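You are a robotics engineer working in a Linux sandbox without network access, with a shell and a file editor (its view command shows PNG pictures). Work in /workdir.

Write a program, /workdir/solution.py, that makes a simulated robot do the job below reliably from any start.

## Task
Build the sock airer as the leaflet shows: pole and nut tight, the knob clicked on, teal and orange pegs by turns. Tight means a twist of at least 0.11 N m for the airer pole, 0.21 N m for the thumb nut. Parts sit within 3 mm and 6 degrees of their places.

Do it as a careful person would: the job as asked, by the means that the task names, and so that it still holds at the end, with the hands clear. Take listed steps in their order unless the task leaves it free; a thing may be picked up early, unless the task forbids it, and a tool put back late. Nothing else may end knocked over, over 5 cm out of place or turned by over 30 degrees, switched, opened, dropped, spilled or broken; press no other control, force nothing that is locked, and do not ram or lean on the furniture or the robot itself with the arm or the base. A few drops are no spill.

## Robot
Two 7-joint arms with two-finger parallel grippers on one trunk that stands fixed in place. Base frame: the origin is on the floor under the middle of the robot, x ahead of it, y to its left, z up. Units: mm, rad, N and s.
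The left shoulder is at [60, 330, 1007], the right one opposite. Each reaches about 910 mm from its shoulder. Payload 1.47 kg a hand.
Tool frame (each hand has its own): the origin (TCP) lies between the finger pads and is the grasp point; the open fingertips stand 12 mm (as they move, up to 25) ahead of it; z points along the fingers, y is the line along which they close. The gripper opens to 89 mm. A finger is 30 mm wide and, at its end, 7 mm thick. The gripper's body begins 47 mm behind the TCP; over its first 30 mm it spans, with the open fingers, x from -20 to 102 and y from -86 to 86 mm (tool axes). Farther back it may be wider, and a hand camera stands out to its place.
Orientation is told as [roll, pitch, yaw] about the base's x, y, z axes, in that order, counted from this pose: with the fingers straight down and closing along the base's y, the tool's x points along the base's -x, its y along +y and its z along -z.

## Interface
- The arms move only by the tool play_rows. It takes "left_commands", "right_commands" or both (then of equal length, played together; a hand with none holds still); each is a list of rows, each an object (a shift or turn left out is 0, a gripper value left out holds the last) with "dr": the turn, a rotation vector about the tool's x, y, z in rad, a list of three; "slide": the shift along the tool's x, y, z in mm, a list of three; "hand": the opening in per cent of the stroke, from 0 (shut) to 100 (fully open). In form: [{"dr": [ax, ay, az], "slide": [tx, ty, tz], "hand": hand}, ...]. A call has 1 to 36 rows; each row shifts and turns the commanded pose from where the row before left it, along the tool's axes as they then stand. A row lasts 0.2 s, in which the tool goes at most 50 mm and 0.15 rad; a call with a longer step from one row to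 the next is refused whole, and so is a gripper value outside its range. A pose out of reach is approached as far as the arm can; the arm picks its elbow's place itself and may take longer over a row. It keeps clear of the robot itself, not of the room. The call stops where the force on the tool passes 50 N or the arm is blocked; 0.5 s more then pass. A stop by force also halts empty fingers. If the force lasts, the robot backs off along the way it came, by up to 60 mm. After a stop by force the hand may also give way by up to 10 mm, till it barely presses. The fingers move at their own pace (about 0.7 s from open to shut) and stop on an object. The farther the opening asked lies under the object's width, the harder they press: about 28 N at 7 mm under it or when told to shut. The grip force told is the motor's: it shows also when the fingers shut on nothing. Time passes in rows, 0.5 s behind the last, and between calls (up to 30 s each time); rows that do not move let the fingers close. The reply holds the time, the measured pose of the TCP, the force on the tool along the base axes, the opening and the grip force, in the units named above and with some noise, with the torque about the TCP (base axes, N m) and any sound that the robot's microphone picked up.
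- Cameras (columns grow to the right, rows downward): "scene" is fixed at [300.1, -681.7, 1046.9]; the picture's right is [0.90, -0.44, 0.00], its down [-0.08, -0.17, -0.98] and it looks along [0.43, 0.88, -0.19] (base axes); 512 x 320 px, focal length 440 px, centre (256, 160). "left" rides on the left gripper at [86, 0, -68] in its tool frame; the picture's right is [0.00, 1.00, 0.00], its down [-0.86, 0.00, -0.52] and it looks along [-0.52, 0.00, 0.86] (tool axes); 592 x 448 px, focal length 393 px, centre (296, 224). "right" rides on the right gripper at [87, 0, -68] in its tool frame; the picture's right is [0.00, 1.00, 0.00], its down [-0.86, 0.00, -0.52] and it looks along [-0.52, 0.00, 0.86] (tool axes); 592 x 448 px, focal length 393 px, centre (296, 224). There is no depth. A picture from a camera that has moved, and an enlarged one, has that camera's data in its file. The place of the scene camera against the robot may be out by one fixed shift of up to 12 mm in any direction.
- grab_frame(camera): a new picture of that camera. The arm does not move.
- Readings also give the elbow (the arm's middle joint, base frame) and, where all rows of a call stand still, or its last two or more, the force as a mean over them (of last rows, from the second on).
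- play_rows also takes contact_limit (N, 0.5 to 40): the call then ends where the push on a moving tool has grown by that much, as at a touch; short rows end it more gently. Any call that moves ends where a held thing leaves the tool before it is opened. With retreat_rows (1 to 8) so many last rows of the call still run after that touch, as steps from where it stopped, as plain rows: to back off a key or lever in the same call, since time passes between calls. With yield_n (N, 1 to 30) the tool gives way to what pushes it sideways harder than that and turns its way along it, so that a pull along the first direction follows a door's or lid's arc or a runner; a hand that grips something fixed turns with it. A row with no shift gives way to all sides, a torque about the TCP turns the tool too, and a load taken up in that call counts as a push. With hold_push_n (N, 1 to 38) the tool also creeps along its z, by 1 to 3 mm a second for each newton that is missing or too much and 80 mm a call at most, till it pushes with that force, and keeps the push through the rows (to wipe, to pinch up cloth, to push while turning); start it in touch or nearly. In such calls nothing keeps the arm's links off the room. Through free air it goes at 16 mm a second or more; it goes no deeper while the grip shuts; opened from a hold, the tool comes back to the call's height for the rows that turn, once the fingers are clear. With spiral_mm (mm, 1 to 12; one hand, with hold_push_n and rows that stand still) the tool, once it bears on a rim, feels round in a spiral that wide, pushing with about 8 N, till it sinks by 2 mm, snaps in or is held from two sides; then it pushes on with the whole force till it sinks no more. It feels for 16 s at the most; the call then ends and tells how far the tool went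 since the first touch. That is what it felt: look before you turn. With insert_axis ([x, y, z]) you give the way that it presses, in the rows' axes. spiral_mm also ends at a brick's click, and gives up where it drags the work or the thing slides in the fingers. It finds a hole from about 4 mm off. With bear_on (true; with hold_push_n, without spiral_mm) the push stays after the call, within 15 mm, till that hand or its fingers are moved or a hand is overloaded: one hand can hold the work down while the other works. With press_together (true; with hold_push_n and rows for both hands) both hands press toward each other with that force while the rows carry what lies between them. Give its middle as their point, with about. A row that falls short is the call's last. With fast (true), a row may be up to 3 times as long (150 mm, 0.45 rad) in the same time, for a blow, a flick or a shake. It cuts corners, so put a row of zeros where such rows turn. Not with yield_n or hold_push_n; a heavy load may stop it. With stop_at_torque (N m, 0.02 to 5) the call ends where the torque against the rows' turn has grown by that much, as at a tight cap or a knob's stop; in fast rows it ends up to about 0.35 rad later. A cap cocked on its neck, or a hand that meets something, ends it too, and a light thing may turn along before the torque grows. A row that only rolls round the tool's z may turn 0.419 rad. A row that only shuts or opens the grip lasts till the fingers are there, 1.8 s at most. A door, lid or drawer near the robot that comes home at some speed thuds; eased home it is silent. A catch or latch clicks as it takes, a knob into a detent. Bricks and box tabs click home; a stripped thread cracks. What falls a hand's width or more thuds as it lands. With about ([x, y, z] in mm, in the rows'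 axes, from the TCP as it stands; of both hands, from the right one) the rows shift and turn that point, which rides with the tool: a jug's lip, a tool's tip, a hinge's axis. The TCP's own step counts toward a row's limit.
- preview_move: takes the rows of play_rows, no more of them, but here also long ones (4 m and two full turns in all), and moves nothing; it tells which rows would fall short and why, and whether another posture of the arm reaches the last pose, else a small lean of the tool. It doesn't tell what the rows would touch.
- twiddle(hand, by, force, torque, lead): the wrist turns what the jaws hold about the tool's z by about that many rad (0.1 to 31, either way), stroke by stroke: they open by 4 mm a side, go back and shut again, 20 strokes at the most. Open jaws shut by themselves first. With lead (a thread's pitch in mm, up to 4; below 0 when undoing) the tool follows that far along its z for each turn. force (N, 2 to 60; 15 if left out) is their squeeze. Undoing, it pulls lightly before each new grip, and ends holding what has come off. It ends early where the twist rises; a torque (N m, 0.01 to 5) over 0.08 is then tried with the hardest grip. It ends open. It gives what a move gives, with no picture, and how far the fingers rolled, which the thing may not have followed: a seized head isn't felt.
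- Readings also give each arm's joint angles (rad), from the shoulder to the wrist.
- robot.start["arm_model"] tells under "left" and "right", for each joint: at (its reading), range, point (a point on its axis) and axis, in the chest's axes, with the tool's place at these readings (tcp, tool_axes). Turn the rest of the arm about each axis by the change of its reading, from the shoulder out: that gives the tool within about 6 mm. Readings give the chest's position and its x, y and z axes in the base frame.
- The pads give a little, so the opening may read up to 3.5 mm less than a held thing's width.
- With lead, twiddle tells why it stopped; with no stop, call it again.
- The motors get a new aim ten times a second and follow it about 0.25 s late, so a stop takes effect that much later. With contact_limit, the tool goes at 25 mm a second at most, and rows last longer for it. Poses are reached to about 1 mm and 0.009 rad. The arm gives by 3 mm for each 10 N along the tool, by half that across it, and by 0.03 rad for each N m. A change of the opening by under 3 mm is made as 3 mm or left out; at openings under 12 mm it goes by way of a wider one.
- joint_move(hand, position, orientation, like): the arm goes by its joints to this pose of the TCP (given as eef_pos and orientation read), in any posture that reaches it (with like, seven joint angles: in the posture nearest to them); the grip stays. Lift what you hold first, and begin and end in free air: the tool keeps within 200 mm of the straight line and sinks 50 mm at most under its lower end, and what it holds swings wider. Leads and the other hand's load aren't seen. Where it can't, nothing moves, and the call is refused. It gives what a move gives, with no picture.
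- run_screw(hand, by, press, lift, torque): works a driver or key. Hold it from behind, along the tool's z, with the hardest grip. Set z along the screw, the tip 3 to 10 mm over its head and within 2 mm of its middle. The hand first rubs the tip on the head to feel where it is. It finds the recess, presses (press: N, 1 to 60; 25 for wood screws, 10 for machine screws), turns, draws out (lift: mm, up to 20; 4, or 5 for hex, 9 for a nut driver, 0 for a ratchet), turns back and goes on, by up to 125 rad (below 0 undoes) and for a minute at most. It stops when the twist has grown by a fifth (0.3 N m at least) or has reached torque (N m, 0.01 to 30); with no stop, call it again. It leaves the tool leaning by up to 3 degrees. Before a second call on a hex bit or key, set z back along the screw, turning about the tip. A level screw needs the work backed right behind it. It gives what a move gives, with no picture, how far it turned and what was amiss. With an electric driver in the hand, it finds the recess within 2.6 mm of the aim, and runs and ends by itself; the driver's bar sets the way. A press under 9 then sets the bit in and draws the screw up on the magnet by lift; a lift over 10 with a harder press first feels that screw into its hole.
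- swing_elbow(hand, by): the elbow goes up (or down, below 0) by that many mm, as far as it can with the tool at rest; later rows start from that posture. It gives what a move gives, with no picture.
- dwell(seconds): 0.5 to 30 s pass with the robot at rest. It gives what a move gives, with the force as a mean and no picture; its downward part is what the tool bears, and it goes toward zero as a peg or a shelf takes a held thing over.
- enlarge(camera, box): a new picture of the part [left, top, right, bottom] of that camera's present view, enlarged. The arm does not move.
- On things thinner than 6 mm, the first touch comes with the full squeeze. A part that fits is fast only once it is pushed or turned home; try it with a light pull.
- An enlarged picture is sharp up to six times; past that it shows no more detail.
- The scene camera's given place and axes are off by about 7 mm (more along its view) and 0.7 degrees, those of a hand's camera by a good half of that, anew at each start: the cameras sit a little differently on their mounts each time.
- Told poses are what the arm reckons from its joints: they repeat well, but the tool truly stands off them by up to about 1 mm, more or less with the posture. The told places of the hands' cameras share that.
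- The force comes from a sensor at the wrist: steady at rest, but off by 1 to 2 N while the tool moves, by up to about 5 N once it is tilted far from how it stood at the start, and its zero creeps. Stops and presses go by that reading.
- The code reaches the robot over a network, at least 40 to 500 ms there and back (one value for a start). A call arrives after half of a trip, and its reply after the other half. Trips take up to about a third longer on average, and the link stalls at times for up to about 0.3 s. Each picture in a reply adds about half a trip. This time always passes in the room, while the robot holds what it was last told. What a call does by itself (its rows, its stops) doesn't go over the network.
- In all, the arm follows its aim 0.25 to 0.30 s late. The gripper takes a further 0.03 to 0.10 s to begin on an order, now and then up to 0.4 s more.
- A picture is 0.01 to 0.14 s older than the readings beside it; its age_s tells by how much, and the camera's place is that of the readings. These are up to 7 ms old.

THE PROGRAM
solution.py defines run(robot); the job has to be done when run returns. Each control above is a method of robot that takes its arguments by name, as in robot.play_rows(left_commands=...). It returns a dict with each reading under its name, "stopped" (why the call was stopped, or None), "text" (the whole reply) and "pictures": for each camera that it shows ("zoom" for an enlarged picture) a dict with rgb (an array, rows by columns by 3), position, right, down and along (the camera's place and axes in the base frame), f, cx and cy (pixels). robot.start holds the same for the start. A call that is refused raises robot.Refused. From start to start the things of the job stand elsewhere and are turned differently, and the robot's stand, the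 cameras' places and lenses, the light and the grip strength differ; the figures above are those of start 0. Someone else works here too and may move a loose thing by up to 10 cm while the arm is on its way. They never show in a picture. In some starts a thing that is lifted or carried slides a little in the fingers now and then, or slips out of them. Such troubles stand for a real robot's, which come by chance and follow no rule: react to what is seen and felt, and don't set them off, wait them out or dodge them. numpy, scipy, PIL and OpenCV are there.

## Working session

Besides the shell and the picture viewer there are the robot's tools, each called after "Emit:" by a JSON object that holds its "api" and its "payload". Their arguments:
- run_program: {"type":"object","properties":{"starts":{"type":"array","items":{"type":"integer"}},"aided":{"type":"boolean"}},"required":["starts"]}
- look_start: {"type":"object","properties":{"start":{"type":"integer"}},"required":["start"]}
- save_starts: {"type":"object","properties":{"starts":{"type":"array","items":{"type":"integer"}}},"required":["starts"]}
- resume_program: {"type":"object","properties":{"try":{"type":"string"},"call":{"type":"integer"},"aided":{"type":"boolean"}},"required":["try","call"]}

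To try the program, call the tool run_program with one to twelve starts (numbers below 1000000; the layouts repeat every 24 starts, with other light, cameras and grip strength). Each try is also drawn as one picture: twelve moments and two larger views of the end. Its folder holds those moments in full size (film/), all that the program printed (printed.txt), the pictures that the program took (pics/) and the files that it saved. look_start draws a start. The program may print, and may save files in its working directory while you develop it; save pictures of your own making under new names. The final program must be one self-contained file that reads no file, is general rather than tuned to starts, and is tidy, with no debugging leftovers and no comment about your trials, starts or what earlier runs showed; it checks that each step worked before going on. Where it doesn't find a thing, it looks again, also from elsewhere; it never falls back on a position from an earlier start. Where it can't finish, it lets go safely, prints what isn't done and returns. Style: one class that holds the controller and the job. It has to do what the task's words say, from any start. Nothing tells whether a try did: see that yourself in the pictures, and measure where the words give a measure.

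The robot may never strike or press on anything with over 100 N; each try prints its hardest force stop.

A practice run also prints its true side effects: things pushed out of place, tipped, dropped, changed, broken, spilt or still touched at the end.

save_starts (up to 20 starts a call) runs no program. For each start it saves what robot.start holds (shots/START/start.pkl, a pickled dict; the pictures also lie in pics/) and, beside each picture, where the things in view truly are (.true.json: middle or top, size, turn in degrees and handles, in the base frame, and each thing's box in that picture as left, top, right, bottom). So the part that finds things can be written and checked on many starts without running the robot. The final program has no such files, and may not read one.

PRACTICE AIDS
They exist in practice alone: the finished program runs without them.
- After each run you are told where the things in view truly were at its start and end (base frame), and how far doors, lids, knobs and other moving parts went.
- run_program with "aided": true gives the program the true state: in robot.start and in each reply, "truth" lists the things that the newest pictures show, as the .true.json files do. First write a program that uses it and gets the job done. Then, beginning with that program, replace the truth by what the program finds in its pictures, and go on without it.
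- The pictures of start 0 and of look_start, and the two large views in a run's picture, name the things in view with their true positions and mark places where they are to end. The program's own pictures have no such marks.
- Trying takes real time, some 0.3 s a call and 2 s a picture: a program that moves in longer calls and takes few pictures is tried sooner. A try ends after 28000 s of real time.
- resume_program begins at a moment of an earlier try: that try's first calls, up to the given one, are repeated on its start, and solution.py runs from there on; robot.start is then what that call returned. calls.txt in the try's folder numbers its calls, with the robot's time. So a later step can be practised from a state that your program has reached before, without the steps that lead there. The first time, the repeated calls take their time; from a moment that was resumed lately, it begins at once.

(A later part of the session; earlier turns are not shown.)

```bash
cd /workdir && cat dev/p3_control.py
```

```text
# ---------------------------------------------------------------- the controller and the job

def new_thing(kind, place, axes, state="loose"):
    """state: loose (upright, as laid out), stray (lying anyhow), held or fitted.

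    A held thing also has its hand, its width, its offset and turn in the tool's axes, the place it came from
    (home), and whether the hand holds it as it has to for fitting it (ready).
    """
    return SimpleNamespace(kind=kind, place=np.array(place, float), axes=axes, state=state)


def cloud_of(thing):
    return PARTS[thing.kind].shell @ thing.axes.T + thing.place


def eye_of(arm):
    return arm.place + ARM_LENGTH * arm.axes[:, 0]


def supports_under(things):
    """The pieces of the rack, the block and the tray, each with points on its top, placed by the parts on them."""
    pieces = []
    for kinds, boxes in SUPPORTS.items():
        group = [thing for kind in kinds for thing in things if thing.kind == kind and thing.state == "loose"]
        if len(group) > 2:
            centre = np.mean([thing.place for thing in group], axis=0)
            row = np.linalg.svd([thing.place - centre for thing in group])[2][0]
            ahead = -group[0].axes[:, 1] if "arm" in kinds else group[0].place - centre
            axes = yawed(bearing(row * np.sign(row @ ahead)))
            pieces += [SimpleNamespace(body=(centre, axes, np.array([(x, y, z)], float)), colour="wood" if z[1] >= 0 else None,
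                                       cloud=box_cloud([(x, y, (z[1], z[1]))], 8) @ axes.T + centre) for x, y, z in boxes]
    return pieces


class AirerBuilder:
    """Drives both arms through the leaflet's steps. A step that goes wrong raises RuntimeError and is tried anew."""

    def __init__(self, robot):
        self.robot = robot
        self.readings = dict(robot.start)
        chest = np.array(self.readings["chest position"], float)
        self.shoulder = {hand: chest + robot.start["arm_model"][hand]["point"][1] for hand in HANDS}
        self.aim = {hand: self.pose(hand)[1] for hand in HANDS}
        self.camera = {hand: self.camera_on_tool(hand) for hand in HANDS}
        self.mount = {hand: np.zeros(6) for hand in HANDS}
        self.gain = dict.fromkeys(HANDS, 1.0)
        self.things, self.supports = [], []
        self.held = None
        self.misses, self.last_seen, self.setbacks = Counter(), {}, 0
        self.clicked = self.retreating = False

    # ------------------------------------------------------------ readings

    def call(self, control, **arguments):
        reply = getattr(self.robot, control)(**arguments)
        self.readings.update(reply)
        self.clicked |= "snap" in reply["text"] or "click" in reply["text"]
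        if self.held is not None:
            position, axes = self.pose(self.held.hand)
            self.held.place, self.held.axes = position + axes @ self.held.offset, axes @ self.held.turn
            if self.width(self.held.hand) < self.held.width - 3.0:
                lost, self.held = self.held, None
                raise self.missed(lost, f"the {lost.kind} slipped out of the fingers", 2)
        if "leant on" in reply["text"] and not self.retreating:
            raise RuntimeError("an arm brushed against something")
        return reply

    def forget(self, thing, misses):
        """From two misses on, parts of a kind that turn up at new places are looked at closely: they may lie anyhow."""
        self.things = [other for other in self.things if other is not thing]
        self.misses[thing.kind] += misses
        self.last_seen[thing.kind] = thing.place

    def missed(self, thing, why, misses=1):
        self.forget(thing, misses)
        return RuntimeError(why)

    def pose(self, hand):
        angles = self.readings[f"{hand}_orientation"]
        return np.array(self.readings[f"{hand}_eef_pos"], float), Rotation.from_euler("xyz", angles).as_matrix() @ TOLD_ZERO

    def width(self, hand):
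        return float(self.readings[f"{hand}_grip_width"])

    def push(self, hand):
        return float(self.readings[f"{hand}_contact_force"][2])

    def radial(self, hand, point):
        return bearing(point - self.shoulder[hand])

    def spare(self, hand, position, axes):
        return spare_reach(self.shoulder[hand], position, axes)

    def find(self, kind, state):
        return [thing for thing in self.things if thing.kind == kind and thing.state == state]

    # ------------------------------------------------------------ moving

    def follow(self, hand, poses, still=0, opening=None, **options):
        """Plays rows through the poses, counted from the measured position. Tells whether it got through."""
        position = self.pose(hand)[0]
        for start in range(0, len(poses), 32):
            rows, aim = [], self.aim[hand]
            for next_position, next_axes in poses[start:start + 32]:
                slide, turn = np.round(aim.T @ (next_position - position), 1), np.round(rotvec(aim.T @ next_axes), 3)
                rows.append({"slide": slide.tolist(), "dr": turn.tolist()})
                position, aim = position + aim @ slide, aim @ rot(turn)
            if opening is not None:
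                rows[0]["hand"] = min(100.0, 100 * opening / STROKE)
            self.aim[hand] = aim
            reply = self.call("play_rows", **{f"{hand}_commands": rows + [{"slide": [0, 0, 0]}] * still}, **options)
            if np.linalg.norm(rotvec(aim.T @ self.pose(hand)[1])) > 0.016:
                self.aim[hand] = self.pose(hand)[1]
            if reply["stopped"]:
                return False
        return True

    def glide(self, hand, position, axes=None, pace=20.0, **options):
        """A straight move of pace mm a row."""
        start, aim = self.pose(hand)[0], self.aim[hand]
        turn = np.zeros(3) if axes is None else rotvec(axes @ aim.T)
        count = int(max(np.linalg.norm(position - start) / pace, np.linalg.norm(turn) / 0.08)) + 1
        shares = np.arange(1, count + 1) / count
        return self.follow(hand, [(start + s * (position - start), rot(s * turn) @ aim) for s in shares], **options)

    def shift(self, hand, step, pace=15.0, **options):
        position, axes = self.pose(hand)
        return self.glide(hand, within_reach(self.shoulder[hand], position + step, axes, 2.0), pace=pace, **options)

    def settle(self, hand, position, axes, point=np.zeros(3), tolerance=0.6):
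        """Goes to a pose in free air, and corrects until a point given in the tool's axes is over its place."""
        self.glide(hand, position, axes, still=2)
        for _ in range(3):
            reached, reached_axes = self.pose(hand)
            error = position + axes @ point - reached - reached_axes @ point
            if np.hypot(*error[:2]) < tolerance and abs(error[2]) < 0.9:
                return
            self.shift(hand, error, still=2)
        if np.linalg.norm(error) > 2.5:
            raise RuntimeError(f"the {hand} hand doesn't reach its place")

    def grip(self, hand, opening):
        self.call("play_rows", **{f"{hand}_commands": [{"hand": min(100.0, 100 * opening / STROKE)}]})

    def clouds(self, without=None):
        things = [cloud_of(thing) for thing in self.things if thing.state != "held" and thing is not without]
        return things + [support.cloud for support in self.supports]

    def bodies(self, without=None):
        """What is known to be there, each as a colour that it may be mistaken by, and (origin, axes, boxes)."""
        things = [(PARTS[t.kind].colour, (t.place, t.axes, PARTS[t.kind].boxes)) for t in self.things if t is not without]
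        return things + [(support.colour, support.body) for support in self.supports]

    def hand_body(self, hand):
        return *self.pose(hand), gripper_boxes(self.width(hand))

    def gaps(self, hand, poses, width, clouds, load=None):
        """How near the hand (with its load) comes to each cloud of points in any of the poses."""
        gaps = np.full(len(clouds), 99.0)
        if not clouds:
            return gaps
        points, firsts = np.vstack(clouds), np.cumsum([0] + [len(cloud) for cloud in clouds[:-1]])
        boxes = gripper_boxes(width)
        for position, axes in poses:
            bodies = [(position, axes, boxes)]
            if load is not None:
                bodies.append((position + axes @ load.offset, axes @ load.turn, PARTS[load.kind].boxes))
            near = (points[:, 2] > min(lowest(*body) for body in bodies) - 30) & (
                np.linalg.norm(points - position + 100 * axes[:, 2], axis=1) < 300)
            distances = forearm_gaps(points, self.shoulder[hand], position, axes)
            distances[near] = np.min([distances[near]] + [box_gaps(points[near], *body) for body in bodies], 0)
            gaps = np.minimum(gaps, np.minimum.reduceat(distances, firsts))
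        return gaps

    def route(self, hand, position, axes, stages):
        """Poses through the stages, each a share of the way across, a level detour and a height. The wrist stays in range."""
        start = self.pose(hand)[0]
        (heading, lean), (last_heading, last_lean) = heading_and_lean(self.aim[hand]), heading_and_lean(axes)
        veer = wrap(self.radial(hand, position) - self.radial(hand, start))
        turn = veer + wrap(last_heading - self.radial(hand, position)) - wrap(heading - self.radial(hand, start))
        first, last = np.r_[start, heading, lean], np.r_[position, heading + turn, last_lean]
        corners = [first + share * (last - first) for share, _, _ in stages]
        corners = [first] + [np.r_[at[:2] + detour[:2], z, at[3:]] for at, (_, detour, z) in zip(corners, stages)] + [last]
        pace = 35.0 if self.held is None else 25.0
        poses = []
        for a, b in zip(corners, corners[1:]):
            count = max(np.linalg.norm((b - a)[:3]) / pace, (abs(b[3] - a[3]) + np.linalg.norm((b - a)[4:])) / 0.11)
            if count > 0.02:
                for share in np.interp(np.arange(1, int(count) + 3), [0, 1, int(count) + 1, int(count) + 2],
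                                       np.array([0, 0.5, int(count) + 0.5, int(count) + 1]) / (int(count) + 1)):
                    x = a + share * (b - a)
                    tool = yawed(x[3]) @ rot(x[4:]) @ FINGERS_DOWN
                    poses.append((within_reach(self.shoulder[hand], x[:3], tool, 2.0), tool))
        return poses

    def travel(self, hand, position, axes, opening=None):
        """Takes the hand to a pose over the lowest route that clears everything; the other hand makes room first."""
        if self.held is None or self.held.hand == hand:
            self.park(OTHER[hand])
        short = self.cross(hand, position, axes, opening)
        if short > 10 or self.wound(hand) > (1.3 if self.held is None else 2.4):
            self.park(hand)
            self.cross(hand, position, axes, opening)

    def surroundings(self, hand, opening=None):
        """A moving hand's width, the clouds that it has to keep clear of, and its load."""
        load = self.held if self.held is not None and self.held.hand == hand else None
        other, axes, boxes = self.hand_body(OTHER[hand])
        clouds = self.clouds() + [box_cloud(boxes, 30) @ axes.T + other]
        return max(self.width(hand), opening or 0.0), clouds if self.held is load else clouds + [cloud_of(self.held)], load

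    def sidestep(self, hand, position, axes, around):
        """The level step, mostly none, that takes a hand at that pose out from under what hangs over it."""
        def gaps(step):
            way = [position + step / 2] + [position + step + z * UP for z in range(0, 211, 30)]
            return self.gaps(hand, [(at, axes) for at in way], *around)

        needed = np.minimum(self.gaps(hand, [(position, axes)], *around) - 3, 25)
        if np.all(gaps(0 * UP) >= np.minimum(needed, 10)):
            return 0 * UP
        steps = [(length / 30, length * toward(k * np.pi / 4)) for length in (25, 50, 80, 120) for k in range(8)]
        return cheapest([(0.0, 0 * UP)] + steps, lambda step: np.max(needed - gaps(step), initial=0.0))[1]

    def cross(self, hand, position, axes, opening=None):
        """Moves one hand alone; a load stays low and off the table's edge while it can. Tells by how far it falls short."""
        position = within_reach(self.shoulder[hand], position, axes, 2.0)
        around, ends = self.surroundings(hand, opening), [self.pose(hand), (position, axes)]
        load, start = around[2], ends[0][0][2]
        needed = np.minimum(self.gaps(hand, ends, *around) - 3, 25)
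        out, back = (self.sidestep(hand, *end, around) for end in ends)

        def lack(poses, room=needed):
            return np.max(room - self.gaps(hand, poses, *around), initial=0.0)

        def via(low, high, *stages):
            return self.route(hand, position, axes, [(0, out, start), (0, out, low), *stages, (1, back, high), (1, back, position[2])])

        heights = max(start, position[2]) + np.arange(0, 330, 30)
        poses = cheapest([(rank / 2, via(z, z)) for rank, z in enumerate(heights)], lack)[1]
        if load is not None and load.ready and poses:
            high, lows = max(at[2] for at, _ in poses), start + max(TABLE + 45 - load.place[2], 0) + np.arange(0, 120, 30)
            rising_late = [via(low, high, (share, (inland, 0), low), (share, (inland, 0), high))
                           for share, inland, low in product((0.8, 0.65, 0.5, 0.3, 0.1), (0, 50, 100), lows[lows < high - 40])]
            poses = cheapest([(peril(np.array([load.place] + [at + tool @ load.offset for at, tool in way])), way)
                              for way in [poses] + rising_late], lack)[1]
        gently = {"contact_limit": 8.0} if lack(poses, np.minimum(needed / 2, 8)) else {}
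        if not self.follow(hand, poses, still=2, opening=opening, **gently):
            raise RuntimeError(f"the {hand} hand was stopped on its way")
        return np.linalg.norm(self.pose(hand)[0] - position)

    def parking(self, hand):
        side = np.sign(self.shoulder[hand][1])
        return np.array([540.0, 30 + 530 * side, 1080.0]), attitude(0.4 * side, 0.1)

    def wound(self, hand):
        """How far the upper arm or the forearm has rolled out of the plain posture."""
        angles = self.readings[f"{hand}_joint angles"]
        return max(abs(angles[2]), abs(angles[4]) / 1.5)

    def park(self, hand):
        if np.linalg.norm(self.pose(hand)[0] - self.parking(hand)[0]) > 40:
            self.cross(hand, *self.parking(hand))
            if self.wound(hand) > 0.6:
                self.unwind(hand)

    def unwind(self, hand):
        """Parks the arm in its plain posture, with the camera on the far side of the hand."""
        position, axes = self.parking(hand)
        for lift in (0, 15, 30):
            with suppress(self.robot.Refused):
                self.call("joint_move", hand=hand, position=(position + lift * UP).tolist(), like=PLAIN_POSTURE,
                          orientation=Rotation.from_matrix(axes @ TOLD_ZERO).as_euler("xyz").tolist())
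                self.aim[hand] = axes
                return

    # ------------------------------------------------------------ looking

    def camera_on_tool(self, hand):
        view, (position, axes) = make_view(self.robot.start["pictures"][hand], np.zeros(6)), self.pose(hand)
        return SimpleNamespace(position=axes.T @ (view.position - position), axes=axes.T @ view.axes, focal=view.focal,
                               centre=view.centre, size=np.array(view.image.shape[1::-1], float))

    def look(self, hand, centre=None, radius=None):
        """A picture from the hand's camera, enlarged to what lies within radius of centre where these are given."""
        told, mount, (position, axes, boxes) = self.camera[hand], self.mount[hand], self.hand_body(hand)
        if centre is None:
            picture = self.call("grab_frame", camera=hand)["pictures"][hand]
            self.gain[hand] = exposure(make_view(picture, mount))
            return make_view(picture, mount, (position, axes, boxes[:9]), self.gain[hand])
        camera = SimpleNamespace(position=position + axes @ (told.position + told.axes @ mount[:3]),
                                 axes=axes @ told.axes @ rot(mount[3:]), focal=told.focal, centre=told.centre)
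        half = told.size / 2 * np.clip(2 * radius / abs(pixel_size(camera, centre)) / told.size[1], 1 / 6, 1)
        middle = np.clip(project(camera, centre), half, told.size - half)
        box = [int(round(value)) for value in np.r_[middle - half, middle + half]]
        picture = self.call("enlarge", camera=hand, box=box)["pictures"]["zoom"]
        return make_view(picture, mount, (position, axes, boxes[:9]), self.gain[hand])

    def measure(self, hand, thing, focus, radius, search, spread, frame=UPRIGHT, pivot=None):
        """Looks closely at a thing's point focus, and fits the thing's pose to that picture."""
        view = self.look(hand, thing.place + thing.axes @ focus, radius)
        bodies = [body for _, body in self.bodies(thing) if apart(body[0], thing.place) < 200]
        return fit([view], thing.kind, thing.place, thing.axes, search, spread, frame, pivot, bodies)

    def sight(self, hand, thing, search=8.0, focus=None, radius=None):
        """Corrects the place of a thing that stands upright. Tells whether it was seen."""
        part = PARTS[thing.kind]
        if focus is None:
            focus = np.array([48.0, 0, ARM_HEIGHT]) if thing.kind == "arm" else 0.7 * part.height * UP
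            radius = search + (62.0 if thing.kind == "arm" else part.radius + 0.15 * part.height + 3)
        turn = {"arm": 0.08, "hub": 0.5}.get(thing.kind, 0.0)
        give = 2.0 if (thing.kind, thing.state) == ("arm", "fitted") else 0.0
        found = self.measure(hand, thing, focus, radius, [search, search, 0, 0, 0, turn], [20, 20, give, 0, 0, 2 * turn],
                             pivot=thing.place + thing.axes @ focus)
        if found.support >= 0.5:
            thing.place, thing.axes = level(found.place, thing.place[2]), found.axes
        return found.support >= 0.5

    def sight_held(self):
        """Measures how the held thing lies in the fingers; it may have slid or swung between the pads."""
        thing, part = self.held, PARTS[self.held.kind]
        position, axes = self.pose(thing.hand)
        focus, radius = {"arm": ([12.0, 0, 20], 32.0), "pole": (160.0 * UP, 24.0)}.get(
            thing.kind, (0.7 * part.height * UP, part.radius + 0.15 * part.height + 3))
        for slack in (1.0, 3.0):
            found = self.measure(thing.hand, thing, np.array(focus), radius + 5 * (slack - 1),
                                 slack * np.array([4, 1 / slack, 4, 0, 0.1, 0]), slack * np.array([3, 1, 3, 0.01, 0.05, 0]),
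                                 axes, position + (tip_ahead(part.width) - 6) * axes[:, 2])
            if found.support >= (0.72 if thing.kind == "pole" else 0.5):
                thing.place, thing.axes = found.place, found.axes
                thing.offset, thing.turn = axes.T @ (found.place - position), axes.T @ found.axes
                return True
        return False

    def view_from(self, hand, eye, axes):
        """A wide picture with the camera near eye; after each setback it stands a little elsewhere."""
        aside = 20.0 * toward(2.4 * self.setbacks) * (self.setbacks > 0)
        self.travel(hand, eye + aside - axes @ self.camera[hand].position, axes, STROKE)
        return self.look(hand)

    def survey(self):
        """Finds all loose parts, from further viewpoints too while any is missing."""
        viewpoints = [("left", (620, 130, 1150), -0.3, LOOK_DOWN), ("left", (640, 380, 1160), 0.0, LOOK_DOWN),
                      ("right", (650, -50, 1160), 0.2, 0.6), ("right", (690, -170, 1090), 0.3, 0.9)]
        further = [("right", (660, -200, 1120), 0.0, LOOK_DOWN), ("right", (560, -40, 1100), 0.5, 0.8),
                   ("left", (700, 480, 1090), 0.1, LOOK_DOWN), ("left", (700, 220, 1140), -0.2, 0.8)]
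        views, hits, known = [], [], [thing for thing in self.things if thing.state == "loose"]
        for count, (hand, eye, heading, lean) in enumerate(viewpoints + further, 1):
            views.append(self.view_from(hand, eye, attitude(heading, lean)))
            hits += [(kind, *hit) for kind, part in PARTS.items() if self.wanted(kind)
                     for hit in spot(views[-1], kind, level((690, 130), part.rest), (260, 540))
                     if not self.behind_airer(views[-1], part.paint @ yawed(hit[2]).T + hit[1])]
            if count >= len(viewpoints):
                leads = self.take_stock(hits, known)
                if not any(map(self.missing, PARTS)):
                    return
        for kind in filter(self.missing, PARTS) if all(mount.any() for mount in self.mount.values()) else ():
            self.search(kind, views, [(middle, axes) for other, middle, axes in leads if other == kind])

    def behind_airer(self, view, points):
        hidden = [screened(view.position, points, t.place, t.axes, PARTS[t.kind].boxes) for t in self.things if t.state == "fitted"]
        return np.any(hidden, axis=0).mean() > 0.5

    def wanted(self, kind):
        return PARTS[kind].count - len(self.find(kind, "fitted")) - len(self.find(kind, "held"))

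    def missing(self, kind):
        return PARTS[kind].count > sum(thing.kind == kind for thing in self.things)

    def take_stock(self, hits, known):
        """Replaces the loose things by the best supported hits that don't overlap. Gives the hits that are in doubt."""
        self.things = [thing for thing in self.things if thing.state in ("fitted", "held")]
        weighed, leads = [], []
        for kind, score, place, yaw in hits:
            agreeing = sum(hit[1] for hit in hits if hit[0] == kind and apart(hit[2], place) < 12) - score
            weighed.append((score + 0.15 * agreeing, new_thing(kind, place, yawed(yaw))))
        for weight, thing in sorted(weighed, key=lambda pair: -pair[0]):
            middle = thing.place + thing.axes @ PARTS[thing.kind].paint.mean(0)
            under = {other.state for other in self.things if np.min(np.linalg.norm(cloud_of(other) - middle, axis=1)) < 16}
            if weight > 0.62 and "loose" not in under and self.missing(thing.kind):
                unmoved = any(old.kind == thing.kind and apart(old.place, thing.place) < 7 for old in known)
                if not under and (unmoved or self.misses[thing.kind] < 2 or thing.kind == "foot"):
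                    self.things.append(thing)
                else:
                    leads.append((thing.kind, thing.place + thing.axes @ middle_of(thing.kind), thing.axes))
        return leads

    def loose(self, kind):
        """The parts of that kind that are still to be taken."""
        if not self.find(kind, "loose") + self.find(kind, "stray"):
            raise RuntimeError(f"no loose {kind} is to be seen")
        return self.find(kind, "loose") + self.find(kind, "stray")

    def calibrate(self, hand):
        """Finds how the hand's camera truly sits, from views of the hub from several sides."""
        hub = self.loose("hub")[0]
        top, radial = hub.place + HUB_HEIGHT * UP, self.radial(hand, hub.place)
        self.mount[hand] = np.zeros(6)
        sightings = []
        for distance, roll, lean, aside in ((190, 0, 0.7, 0), (110, 0, 0.5, 0), (110, 1.5, 0.5, 0), (110, -1.5, 0.5, 0),
                                            (85, -0.3, 0.35, 0.4)):
            axes = attitude(radial + roll, lean, radial + aside)
            position = top - distance * axes[:, 2]
            while self.gaps(hand, [(position, axes)], STROKE, self.clouds()).min() < 25:
                position = position - 10 * axes[:, 2]
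            self.travel(hand, position, axes, STROKE)
            self.call("dwell", seconds=0.6)
            view = self.look(hand, top, 52.0)
            hits = spot(view, "hub", hub.place, 30, 1.5, 0.3)
            if hits:
                found = fit([view], "hub", hits[0][1], yawed(hits[0][2]), [2, 2, 16, 0, 0, 0], [9, 9, 30, 0.02, 0.02, 0.2],
                            np.c_[view.axes[:, 0], np.cross(unit(view.position - top), view.axes[:, 0]),
                                  unit(view.position - top)], hits[0][1] + HUB_HEIGHT * UP)
                sightings += [found] if found.support > 0.7 else []
        mount, misfit = fit_mount(sightings) if len(sightings) >= 4 else (None, np.inf)
        if misfit > 0.5:
            raise RuntimeError(f"the {hand} camera's views of the hub don't agree")
        self.mount[hand] = mount
```

```bash
cd /workdir && cat dev/p4_take.py
```

```text
    # ------------------------------------------------------------ taking and placing

    def strain(self, hand, positions, axes):
        """The cost of the arm's stretch and the wrist's roll at those positions; infinite where they are too much."""
        spare = min(self.spare(hand, position, axes) for position in positions)
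        roll = abs(wrap(heading_and_lean(axes)[0] - self.radial(hand, positions[0])))
        return np.inf if spare < 3 or roll > 2.95 else (max(45 - spare, 0) / 20) ** 2 + (roll / 0.8) ** 2

    def crowding(self, hand, positions, axes, width, clouds, load=None):
        """The cost of how near the hand comes to things at those positions."""
        gaps = self.gaps(hand, [(position, axes) for position in positions], width, clouds, load)
        return np.sum((np.maximum(14 - gaps, 0) / 4) ** 2) + 50 * np.sum(np.maximum(3 - gaps, 0))

    def awkwardness(self, hand, position, axes, width, clouds, rise):
        """The cost of bringing the hand straight down to a pose from rise above it."""
        strain = self.strain(hand, [position, position + rise * UP], axes)
        column = position + np.outer((0, 25, 55, 100), UP)
        if strain == np.inf or not clouds:
            return strain
        points = np.vstack(clouds)
        forearm = forearm_gaps(points[points[:, 2] > SEAT["bush"]], self.shoulder[hand], position, axes).min(initial=99)
        return strain + self.crowding(hand, column, axes, width, clouds) + (max(70 - forearm, 0) / 20) ** 2

    def pick_pose(self, hand, thing, lean):
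        """The least awkward pose in which to take a thing that is about upright, as (cost, position, axes)."""
        part, (offset, turn) = PARTS[thing.kind], grasp(thing.kind, lean)
        if thing.kind == "arm":
            pivot = level((offset[0], 0), part.bite + 5)
            rolls = [rot([roll, 0, 0]) for roll in np.arange(-0.25, 0.26, 0.05)]
            options = [(100 * np.sum(rotvec(roll) ** 2), thing.place + thing.axes @ (pivot + roll @ (offset - pivot)),
                        thing.axes @ roll @ turn) for roll in rolls]
        else:
            frames = rot(swing(UP, thing.axes[:, 2])) @ yawed(self.radial(hand, thing.place) + np.arange(-1.5, 1.51, 0.15))
            options = [(0.0, thing.place + frame @ offset, frame @ turn) for frame in frames]
        clouds = [cloud for cloud in self.clouds(thing) if cloud[:, 2].max() > cloud_of(thing)[:, 2].min() + part.bite]
        boxes = gripper_boxes(part.width + part.play)
        return min(((cost + self.awkwardness(hand, position, axes, part.width + part.play, clouds, 25)
                     + 50 * max(TABLE + 1 - lowest(position, axes, boxes), 0), position, axes)
                    for cost, position, axes in options), key=lambda option: option[0])

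    def put_pose(self, hand, kind, offset, turn, goal, yaws=None, rise=30.0):
        """The least awkward way to set down a part that the tool holds at offset and turn, as (cost, part's yaw)."""
        if yaws is None:
            yaws = self.radial(hand, goal) - heading_and_lean(turn)[0] + np.arange(-1.5, 1.51, 0.15)
        clouds = [cloud for cloud in self.clouds() if apart(cloud.mean(0), goal) > 3 or kind == "arm"]
        return min((self.awkwardness(hand, goal + yawed(yaw) @ offset, yawed(yaw) @ turn, PARTS[kind].width + 8, clouds, rise),
                    yaw) for yaw in yaws)

    def ways(self, kind, goal, rise=30.0):
        """The hands and leans with which a part can be set down at goal, as (cost, (hand, lean))."""
        if kind == "arm":
            return [(0.0, ("left", 0.0))]
        return [(1.5 * rank + 3 * sum(self.misses[kind, hand, other] for other in PARTS[kind].leans + (lean,))
                 + self.put_pose(hand, kind, *grasp(kind, lean), goal, None, rise)[0], (hand, lean))
                for rank, lean in enumerate(PARTS[kind].leans) for hand in HANDS]

    def plan(self, things, ways):
        """Chooses one of the upright things and one of the ways to take it by, as (cost, (hand, thing, lean))."""
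        return cheapest([(cost, (hand, thing, lean)) for cost, (hand, lean) in ways for thing in things if thing.axes[2, 2] > 0.9],
                        lambda option: self.pick_pose(*option)[0])

    def take(self, hand, thing, lean):
        """Looks at the thing from close by, grips it and lifts it clear."""
        part = PARTS[thing.kind]
        _, position, axes = self.pick_pose(hand, thing, lean)
        expected, laid_out = thing.place, thing.state == "loose"
        self.misses[thing.kind, hand, lean] += 1
        self.travel(hand, position + 75 * UP, axes, STROKE)
        if not self.sight(hand, thing) or apart(thing.place, expected) > 9:
            raise self.missed(thing, f"the {thing.kind} isn't where it was")
        _, position, axes = self.pick_pose(hand, thing, lean)
        self.grip(hand, part.width + part.play)
        clear = min(part.height - part.bite + 8, 25.0)
        self.settle(hand, position + clear * UP, axes, tolerance=0.8)
        self.close_on(hand, thing, position, part.width, part.play, UP)
        self.misses[thing.kind, hand, lean] -= 1
        if thing.kind == "arm":
            self.hold(hand, thing, *grasp("arm", 0.0))
        thing.ready, thing.home = True, thing.place if laid_out else None
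        self.shift(hand, {"foot": 12, "teal peg": 45, "orange peg": 45}.get(thing.kind, 28) * UP, 6.0)

    def close_on(self, hand, thing, position, width, play, back):
        """Feels the last way to the position, against the direction back, and grips the thing there."""
        self.shift(hand, (position - self.pose(hand)[0]) @ back * back, 3.0, contact_limit=5.0)
        if (self.pose(hand)[0] - position) @ back > 2.5:
            self.shift(hand, 40 * back)
            raise self.missed(thing, f"the fingers met something at the {thing.kind}")
        self.grip(hand, 0.0)
        if not width - 4 < self.width(hand) < width + 2:
            self.grip(hand, width + play)
            self.shift(hand, 40 * back)
            raise self.missed(thing, f"the fingers missed the {thing.kind}")
        position, axes = self.pose(hand)
        self.hold(hand, thing, thing.axes.T @ (position - thing.place), thing.axes.T @ axes)

    def hold(self, hand, thing, offset, turn):
        """Notes that the hand has the thing, with the tool at offset and turn in the thing's axes."""
        thing.state, thing.hand, thing.width, self.held = "held", hand, self.width(hand), thing
        thing.offset, thing.turn = -turn.T @ offset, turn.T

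    def grasp_now(self):
        """The tool's position and axes in the held thing's axes."""
        return -self.held.turn.T @ self.held.offset, self.held.turn.T

    def fetch(self, kind, goal, rise=30.0):
        """Gets a part of that kind into a hand, held such that it can be fitted at goal. Returns it and the hand."""
        if self.held is not None and self.held.kind != kind:
            self.put_back()
        ways = self.ways(kind, goal, rise)
        for _ in range(9):
            if self.held is None:
                self.pick_up(self.loose(kind), ways, goal)
            elif self.held.ready:
                return self.held, self.held.hand
            elif not self.hand_over(ways):
                self.lay_down()
        raise RuntimeError(f"the {kind} can't be got the right way up")

    def pick_up(self, things, ways, goal):
        """Takes one of the things; strays go first, as they may lie on others, and arms go from the airer outward."""
        for stray in (thing for thing in things if thing.state == "stray"):
            cost, plan = self.plan([stray], ways)
            if cost < 45:
                return self.take(*plan)
            if self.snatch(stray, ways):
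                return None
        things = sorted((thing for thing in things if thing.state == "loose"), key=lambda thing: apart(thing.place, goal))
        cost, plan = self.plan(things[:1] if things and things[0].kind == "arm" else things, ways)
        if cost > 90 and things and self.snatch(things[0], ways):
            return None
        if plan is None:
            raise RuntimeError("no hand can get at the part")
        return self.take(*plan)

    def let_go(self, hand, opening, state="loose", rise=45.0):
        if self.held is not None:
            self.held.state, self.held = state, None
        self.grip(hand, opening)
        self.shift(hand, rise * UP, 8.0)

    def carrying_pose(self, place, yaw):
        """The tool's pose that has the held thing upright at that place and yaw."""
        axes = yawed(yaw) @ self.held.turn.T
        return place - axes @ self.held.offset, axes

    def lower(self, height, pace=1.5, limit=6.0):
        """Lowers the held thing straight down to the height, or until it touches. Tells how far above it is."""
        self.shift(self.held.hand, (height - 2.0 - self.held.place[2]) * UP, pace, contact_limit=limit)
        return self.held.place[2] - height

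    def insert(self, goal, yaw, entry, slack=1.5):
        """Lines the held thing up over goal and lowers it from the height entry, feeling round where it catches."""
        thing, hand = self.held, self.held.hand
        self.glide(hand, *self.carrying_pose(level(goal, max(entry + 4, thing.place[2])), yaw))
        self.settle(hand, *self.carrying_pose(level(goal, entry + 3), yaw), thing.offset)
        nudges = [toward(k * 0.8 * np.pi) for k in range(5)]
        while self.lower(goal[2]) > slack:
            if not nudges:
                raise RuntimeError(f"the {thing.kind} doesn't go home")
            self.shift(hand, 2 * UP)
            self.shift(hand, level(goal + nudges.pop(0) - thing.place, 0))

    def hover(self, goal, entry, back, yaws=None):
        """Brings the held thing over and a little behind goal, where the camera sees both, and measures its grip."""
        thing, hand = self.held, self.held.hand
        cost, yaw = self.put_pose(hand, thing.kind, *self.grasp_now(), goal, yaws, entry - goal[2] + 5)
        position, axes = self.carrying_pose(level(goal, entry + (20 if thing.kind == "arm" else 10)), yaw)
        for further in (0, 20, 40) if cost < np.inf else ():
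            self.travel(hand, position - (back + further) * toward(heading_and_lean(axes)[0]) + further * UP, axes)
            self.call("dwell", seconds=0.6)
            if self.sight_held():
                return yaw
        thing.ready = False
        raise RuntimeError(f"the {thing.kind} doesn't lie well in the fingers")

    def sight_airer(self, hand, kind, thing=None):
        """Measures the fitted part that the next one goes on or into, and moves the whole airer along with it."""
        thing = thing or self.find(kind, "fitted")[0]
        before = thing.place
        focus, radius = {"foot": (28 * UP, 20.0), "pole": (176 * UP, 18.0), "hub": (HUB_HEIGHT * UP, 36.0),
                         "disc": (10 * UP, 32.0), "nut": (14 * UP, 22.0),
                         "arm": (np.array([ARM_LENGTH - 8, 0, ARM_HEIGHT]), 30.0)}[kind]
        if not self.sight(hand, thing, 6.0, focus, radius):
            raise RuntimeError(f"the airer's {kind} isn't where it was")
        if kind != "arm":
            for other in self.things:
                if other.state == "fitted" and other is not thing:
                    other.place = other.place + thing.place - before
        return thing

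    def site(self, kind):
        return level(self.find("foot", "fitted")[0].place, SEAT[kind])

    def set_down(self, place, state="loose"):
        thing, hand = self.held, self.held.hand
        yaw = self.put_pose(hand, thing.kind, *self.grasp_now(), place)[1]
        self.travel(hand, *self.carrying_pose(place + (12 if place[2] == TABLE else 40) * UP, yaw))
        self.lower(place[2] - 2)
        self.let_go(hand, PARTS[thing.kind].width + PARTS[thing.kind].play, state)
        thing.place, thing.axes = level(thing.place, place[2]), yawed(yaw)

    def put_back(self):
        """Puts the held thing back where it stood on the table or tray, or else on a clear spot."""
        if self.held is not None:
            if self.held.ready and self.held.home is not None:
                self.set_down(self.held.home)
            else:
                self.lay_down()
```

```bash
cd /workdir && cat dev/p5_rescue.py
```

```text
    # ------------------------------------------------------------ parts that fell

    def search(self, kind, views, leads):
        """Looks for a kind's missing parts in any pose: at the leads, then where the views show their colour, nearby first."""
        seeds = [grid_around((700, 100, z), (240, 620), 5) for z in range(745, 815, 7)]
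        for hub in self.find("hub", "fitted"):
            seeds += [grid_around(level(hub.place, z), 130, 5) for z in range(815, 950, 7)]
        seeds = np.vstack(seeds)
        if kind in self.last_seen:
            views = views + self.look_round(level(np.maximum(self.last_seen[kind], (540, -400, 0)), TABLE + 20), 150.0)
            if kind not in PEGS + ("arm",) and any(apart(self.last_seen[kind], t.place) < 15 for t in self.find("foot", "fitted")):
                leads = [(self.site(kind) + middle_of(kind) + THREAD.get(kind, 0.0) * UP, UPRIGHT)] + leads
        for radius in (150, 150, 150, 250, 250, np.inf, np.inf, np.inf):
            near = seeds[np.linalg.norm((seeds - self.last_seen.get(kind, seeds))[:, :2], axis=1) < radius]
            if self.missing(kind) and len(near):
                score, *lead = (1.0, *leads.pop(0)) if leads else seek(views, kind, near, self.bodies())[0]
                if score > 0.1:
                    self.locate(kind, *lead)
                    leads = [other for other in leads if apart(other[0], lead[0]) > 25]
                    seeds = seeds[np.linalg.norm(seeds - lead[0], axis=1) > 30]

    def look_round(self, target, radius):
        """Close pictures of a place, from the four sides that show it best."""
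        options, bodies, clouds = [], [body for _, body in self.bodies()], self.clouds()
        for hand in HANDS:
            radial, camera = self.radial(hand, target), self.camera[hand].position
            for rank, (tilt, side) in enumerate([(0, 0)] + [(0.6, side) for side in (0, 1.5, -1.5, 0.75, -0.75, 2.3, -2.3, 3.1)]):
                way = attitude(radial + side, tilt)[:, 2]
                axes = rot(swing(-UP, way)) @ attitude(radial, LOOK_DOWN)
                position = target - 240 * way - axes @ camera
                while self.gaps(hand, [(position + z * UP, axes) for z in (0, 60, 120)], STROKE, clouds).min(initial=99) < 25:
                    position = position - 15 * way
                hidden = np.any([screened(position + axes @ camera, target + spots(12, 6), *body) for body in bodies], axis=0)
                cost = 8 * hidden.mean() + 0.3 * rank + apart(target, self.shoulder[hand]) / 100
                options.append((cost + max(10 - self.spare(hand, position, axes), 0) / 10, hand, way, position, axes))
        chosen = []
        for option in sorted(options, key=lambda option: option[0]):
            if len(chosen) < 4 and all(option[2] @ other[2] < 0.9 for other in chosen):
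                chosen.append(option)
        views = []
        for _, hand, _, position, axes in sorted(chosen, key=lambda option: option[1]):
            self.travel(hand, position, axes, STROKE)
            self.call("dwell", seconds=0.6)
            views.append(self.look(hand, target, radius))
        return views

    def locate(self, kind, lead, axes):
        """Notes how a part of that kind lies, if there is one with its middle near the lead; axes is a first guess."""
        part, known = PARTS[kind], self.bodies()
        views = self.look_round(lead, 35 + np.linalg.norm(part.shell - middle_of(kind), axis=1).max().clip(25, 90))
        seeds = np.vstack([grid_around(lead + z * UP, 30, 3) for z in range(-15, 16, 3)])
        found = fit_tumbled(views, kind, [pose[1:] for pose in seek(views, kind, seeds, known)[:6]] + [(lead, axes)], known)
        middle = found.place + found.axes @ middle_of(kind)
        inside = any(box_gaps(middle[None], *support.body)[0] == 0 for support in self.supports)
        if found.support < (0.56 if kind == "pole" else 0.62) or found.count < 200 or inside:
            return
        thing = new_thing(kind, found.place, found.axes, "stray")
        if kind in TWO_FACED and thing.axes[2, 2] < 0:
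            thing.place, thing.axes = thing.place + part.height * thing.axes[:, 2], thing.axes @ FINGERS_DOWN
        if thing.axes[2, 2] > 0.997:
            thing.axes = yawed(bearing(thing.axes[:, 0]))
        elif kind not in ("arm", "hub"):
            thing.axes = thing.axes @ yawed(bearing(thing.axes[2]))
        above = over_table(cloud_of(thing))
        thing.place = thing.place - (above if above < 1.5 else 0) * UP
        if self.find("foot", "fitted") and apart(thing.place, self.site(kind)) < 4 and abs(thing.place[2] - SEAT[kind]) < 10:
            thing.state = "fitted"
        self.things.append(thing)

    def taking_over(self, kind, giver, offset, turn, width, ways):
        """How the other hand best takes a part from a tool at offset and turn, as (cost, its own offset and turn)."""
        boxes = gripper_boxes(PARTS[kind].width + 20)
        points = box_cloud(gripper_boxes(width + 10), 14) @ turn.T + offset
        options = [(cost + 4 * (1 + turn[:, 2] @ spin @ axes[:, 2]), (spin @ position, spin @ axes))
                   for cost, (hand, lean) in ways if hand != giver and PARTS[kind].height + 80 * (kind == "arm") > 70
                   for position, axes in [grasp(kind, lean)] for spin in yawed(np.arange(1 if kind == "arm" else 8) * np.pi / 4)]

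        def nearness(option):
            gap = min(box_gaps(points, option[0] - back * option[1][:, 2], option[1], boxes).min() for back in (0, 40))
            return np.inf if gap < 5 else (max(14 - gap, 0) / 3) ** 2

        return cheapest([option for option in options if option[0] < 40], nearness)

    def snatch(self, thing, ways):
        """Picks a thing up as it lies, by a grip from which it can be handed over or turned. Tells whether there is one."""
        kind, own = thing.kind, cloud_of(thing)
        floor = max(TABLE, own[:, 2].min())
        clouds = [cloud[cloud[:, 2] > floor + 1.5] for cloud in self.clouds(thing) if cloud[:, 2].max() > floor + 1.5]
        receivers, fitting = {hand for cost, (hand, _) in ways if cost < 30}, grasp(kind, 0.0)[0]
        fitting[2] -= tip_ahead(PARTS[kind].width)
        options = []
        for cost, point, position, axes, width, held in pinches(thing, floor):
            laying = min(rest[0] for rest in rests(kind, *held, width))
            for hand in HANDS:
                passing = OTHER[hand] in receivers and np.linalg.norm(point - fitting) > 30
                grip = kind, hand, *np.round(np.r_[position / 25, axes[:, 0]])
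                now, later = (0.0, laying) if passing else (laying, 0.0)
                now += self.strain(hand, [position, position - 100 * axes[:, 2]], axes) / 2 + 15 * self.misses[grip]
                options.append((cost + now, (hand, position, axes, width, held, later, grip)))

        def trouble(option):
            hand, position, axes, width, held, laying, _ = option
            if min(box_gaps(own, position, axes, gripper_boxes(width + 10)).min(),
                   box_gaps(PARTS[kind].shell, *held, gripper_boxes(width + 2)).min()) < 0.3:
                return np.inf
            way = position - np.outer((0, 12, 30, 60, 100), axes[:, 2])
            load = SimpleNamespace(kind=kind, offset=-held[1].T @ held[0], turn=held[1].T)
            cost = self.crowding(hand, way, axes, width + 10, clouds)
            if cost < 100:
                cost += self.crowding(hand, way[-1] + np.outer((15, 60, 110, 160), UP), axes, width + 10, clouds, load)
            return cost + (min(laying, self.taking_over(kind, hand, *held, width, ways)[0]) if laying and cost < 100 else 0)

        cost, best = cheapest([option for option in options if option[0] < 60], trouble)
        if cost > 130:
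            return False
        hand, position, axes, width, held, _, grip = best
        back = -axes[:, 2]
        self.misses[grip] += 1
        self.travel(hand, position + 100 * back, axes, width + 10)
        self.settle(hand, position + 20 * back, axes, tolerance=0.8)
        self.close_on(hand, thing, position, width, 10.0, back)
        self.hold(hand, thing, *held)
        thing.ready = False
        self.shift(hand, 12 * UP, 4.0)
        self.shift(hand, 95 * back)
        return True

    def lay_down(self):
        """Lays the held thing on a clear spot that both hands reach, as nearly upright as it can, and sees how it lies."""
        thing, hand, (offset, turn) = self.held, self.held.hand, self.grasp_now()
        _, rest, height = min(rests(thing.kind, offset, turn, thing.width), key=lambda rest: rest[0])
        clouds, middle = self.clouds(), middle_of(thing.kind)
        others = np.vstack(clouds)[::3, :2]
        reach = np.outer((-1, 0, 1), [55, 0, 0] if thing.kind == "arm" else [0, 0, 70]) + middle
        options = []
        for site in grid_around((610, -80, 0), (60, 220), 20):
            for axes in yawed(np.arange(12) * np.pi / 6) @ rest:
                place = level(site - axes @ middle, height)
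                room = np.linalg.norm(others[:, None] - (reach @ axes.T + place)[:, :2], axis=2).min(0)
                cost = np.sum((np.maximum(100 - room, 0) / 25) ** 2) + (max(590 - site[0], 0) / 20) ** 2 + sum(
                    (max(apart(site, self.shoulder[side]) - most, 0) / 40) ** 2 for side, most in zip(HANDS, (680, 580)))
                if thing.kind != "arm":
                    cost += 4 * (1 + axes[0, 2])
                elif axes[2, 2] > 0.9:
                    cost += self.strain("left", [place], axes @ grasp("arm", 0.0)[1])
                options.append((cost + self.strain(hand, [place + axes @ offset], axes @ turn) / 2, (place, axes)))
        _, best = cheapest(options, lambda option: self.crowding(
            hand, option[0] + option[1] @ offset + np.outer((0, 40, 100), UP), option[1] @ turn, thing.width + 14, clouds, thing))
        if best is None:
            raise RuntimeError(f"there is no room to lay the {thing.kind} down")
        place, axes = best
        self.travel(hand, place + axes @ offset + 15 * UP, axes @ turn)
        self.lower(height + 1.5, limit=4.0)
        self.let_go(hand, thing.width + 14, rise=0.0)
        self.forget(thing, 2)
        self.shift(hand, -50 * self.pose(hand)[1][:, 2] + 25 * UP, 8.0)
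        self.locate(thing.kind, place + axes @ middle, axes)

    def hand_over(self, ways):
        """Passes the held thing to the other hand, which takes it as it has to be fitted. Tells whether that can be."""
        thing, giver, taker = self.held, self.held.hand, OTHER[self.held.hand]
        taking = self.taking_over(thing.kind, giver, *self.grasp_now(), thing.width, ways)[1]
        if taking is None or self.misses[thing.kind, "hand over"] % 2:
            self.misses[thing.kind, "hand over"] = 0
            return False
        part, grasps = PARTS[thing.kind], {giver: self.grasp_now(), taker: taking}
        clouds = self.clouds() + [grid_around((650, -50, TABLE), 250, 15)]
        chance, options = np.random.default_rng(0), []
        for axes in Rotation.from_quat(chance.normal(size=(6000, 4))).as_matrix():
            middle = chance.uniform((590, -120, 870), (700, 20, 1080))
            place, cost = middle - axes @ middle_of(thing.kind), (middle[2] - 870) / 40 + (700 - middle[0]) / 50
            for hand, (offset, turn) in grasps.items():
                handy = unit([0.5, -0.6 * np.sign(self.shoulder[hand][1]), -0.6])
                wrist = place + axes @ (offset - WRIST_BACK * turn[:, 2])
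                cost += (np.arccos(handy @ axes @ turn[:, 2]) / 0.4) ** 2 + (max(TABLE + 240 - wrist[2], 0) / 30) ** 2
            if cost < 28:
                options.append((cost + sum(self.strain(hand, [place + axes @ offset], axes @ turn) / 2
                                           for hand, (offset, turn) in grasps.items()), (place, axes)))
        _, meeting = cheapest(options, lambda option: sum(
            self.crowding(hand, [option[0] + option[1] @ offset - 30 * UP], option[1] @ turn, 40.0, clouds)
            for hand, (offset, turn) in grasps.items()))
        if meeting is None:
            return False
        place, axes = meeting
        self.misses[thing.kind, "hand over"] += 1
        self.travel(giver, place + axes @ grasps[giver][0], axes @ grasps[giver][1])

        def taker_pose(back):
            tool = thing.axes @ taking[1]
            return thing.place + thing.axes @ taking[0] - back * tool[:, 2], tool

        self.cross(taker, *taker_pose(130), STROKE)
        views = []
        for hand, back in ((giver, 130), (taker, 130), (taker, 60)):
            self.glide(taker, *taker_pose(back), still=3)
            views.append(self.look(hand, thing.place + thing.axes @ part.shell.mean(0), 70.0))
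        position, tool, boxes = self.hand_body(giver)
        found = fit(views, thing.kind, thing.place, thing.axes, [5, 0, 5, 0, 0.15, 0], [4, 1.5, 4, 0.02, 0.1, 0.02], tool,
                    position + (tip_ahead(thing.width) - 5) * tool[:, 2], [(position, tool, boxes)], tumbled=True)
        if found.support > 0.5 and (len(found.seen) > 1 or np.linalg.norm(found.place - thing.place) < 8):
            self.hold(giver, thing, found.axes.T @ (position - found.place), found.axes.T @ tool)
        self.grip(taker, part.width + 20)
        self.settle(taker, *taker_pose(30))
        position, tool = taker_pose(0)
        arrived = self.shift(taker, position - self.pose(taker)[0], 3.0, contact_limit=5.0)
        if arrived:
            self.grip(taker, 0.0)
        if not (arrived and part.width - 4 < self.width(taker) < part.width + 3):
            self.grip(taker, part.width + 20)
            self.shift(taker, -80 * tool[:, 2])
            self.park(taker)
            return False
        width = thing.width
        self.hold(taker, thing, *taking)
        thing.ready, thing.home, self.misses[thing.kind, "hand over"] = True, None, 0
        self.grip(giver, width + 14)
        self.shift(giver, -90 * self.pose(giver)[1][:, 2], 10.0)
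        self.park(giver)
        return True
```

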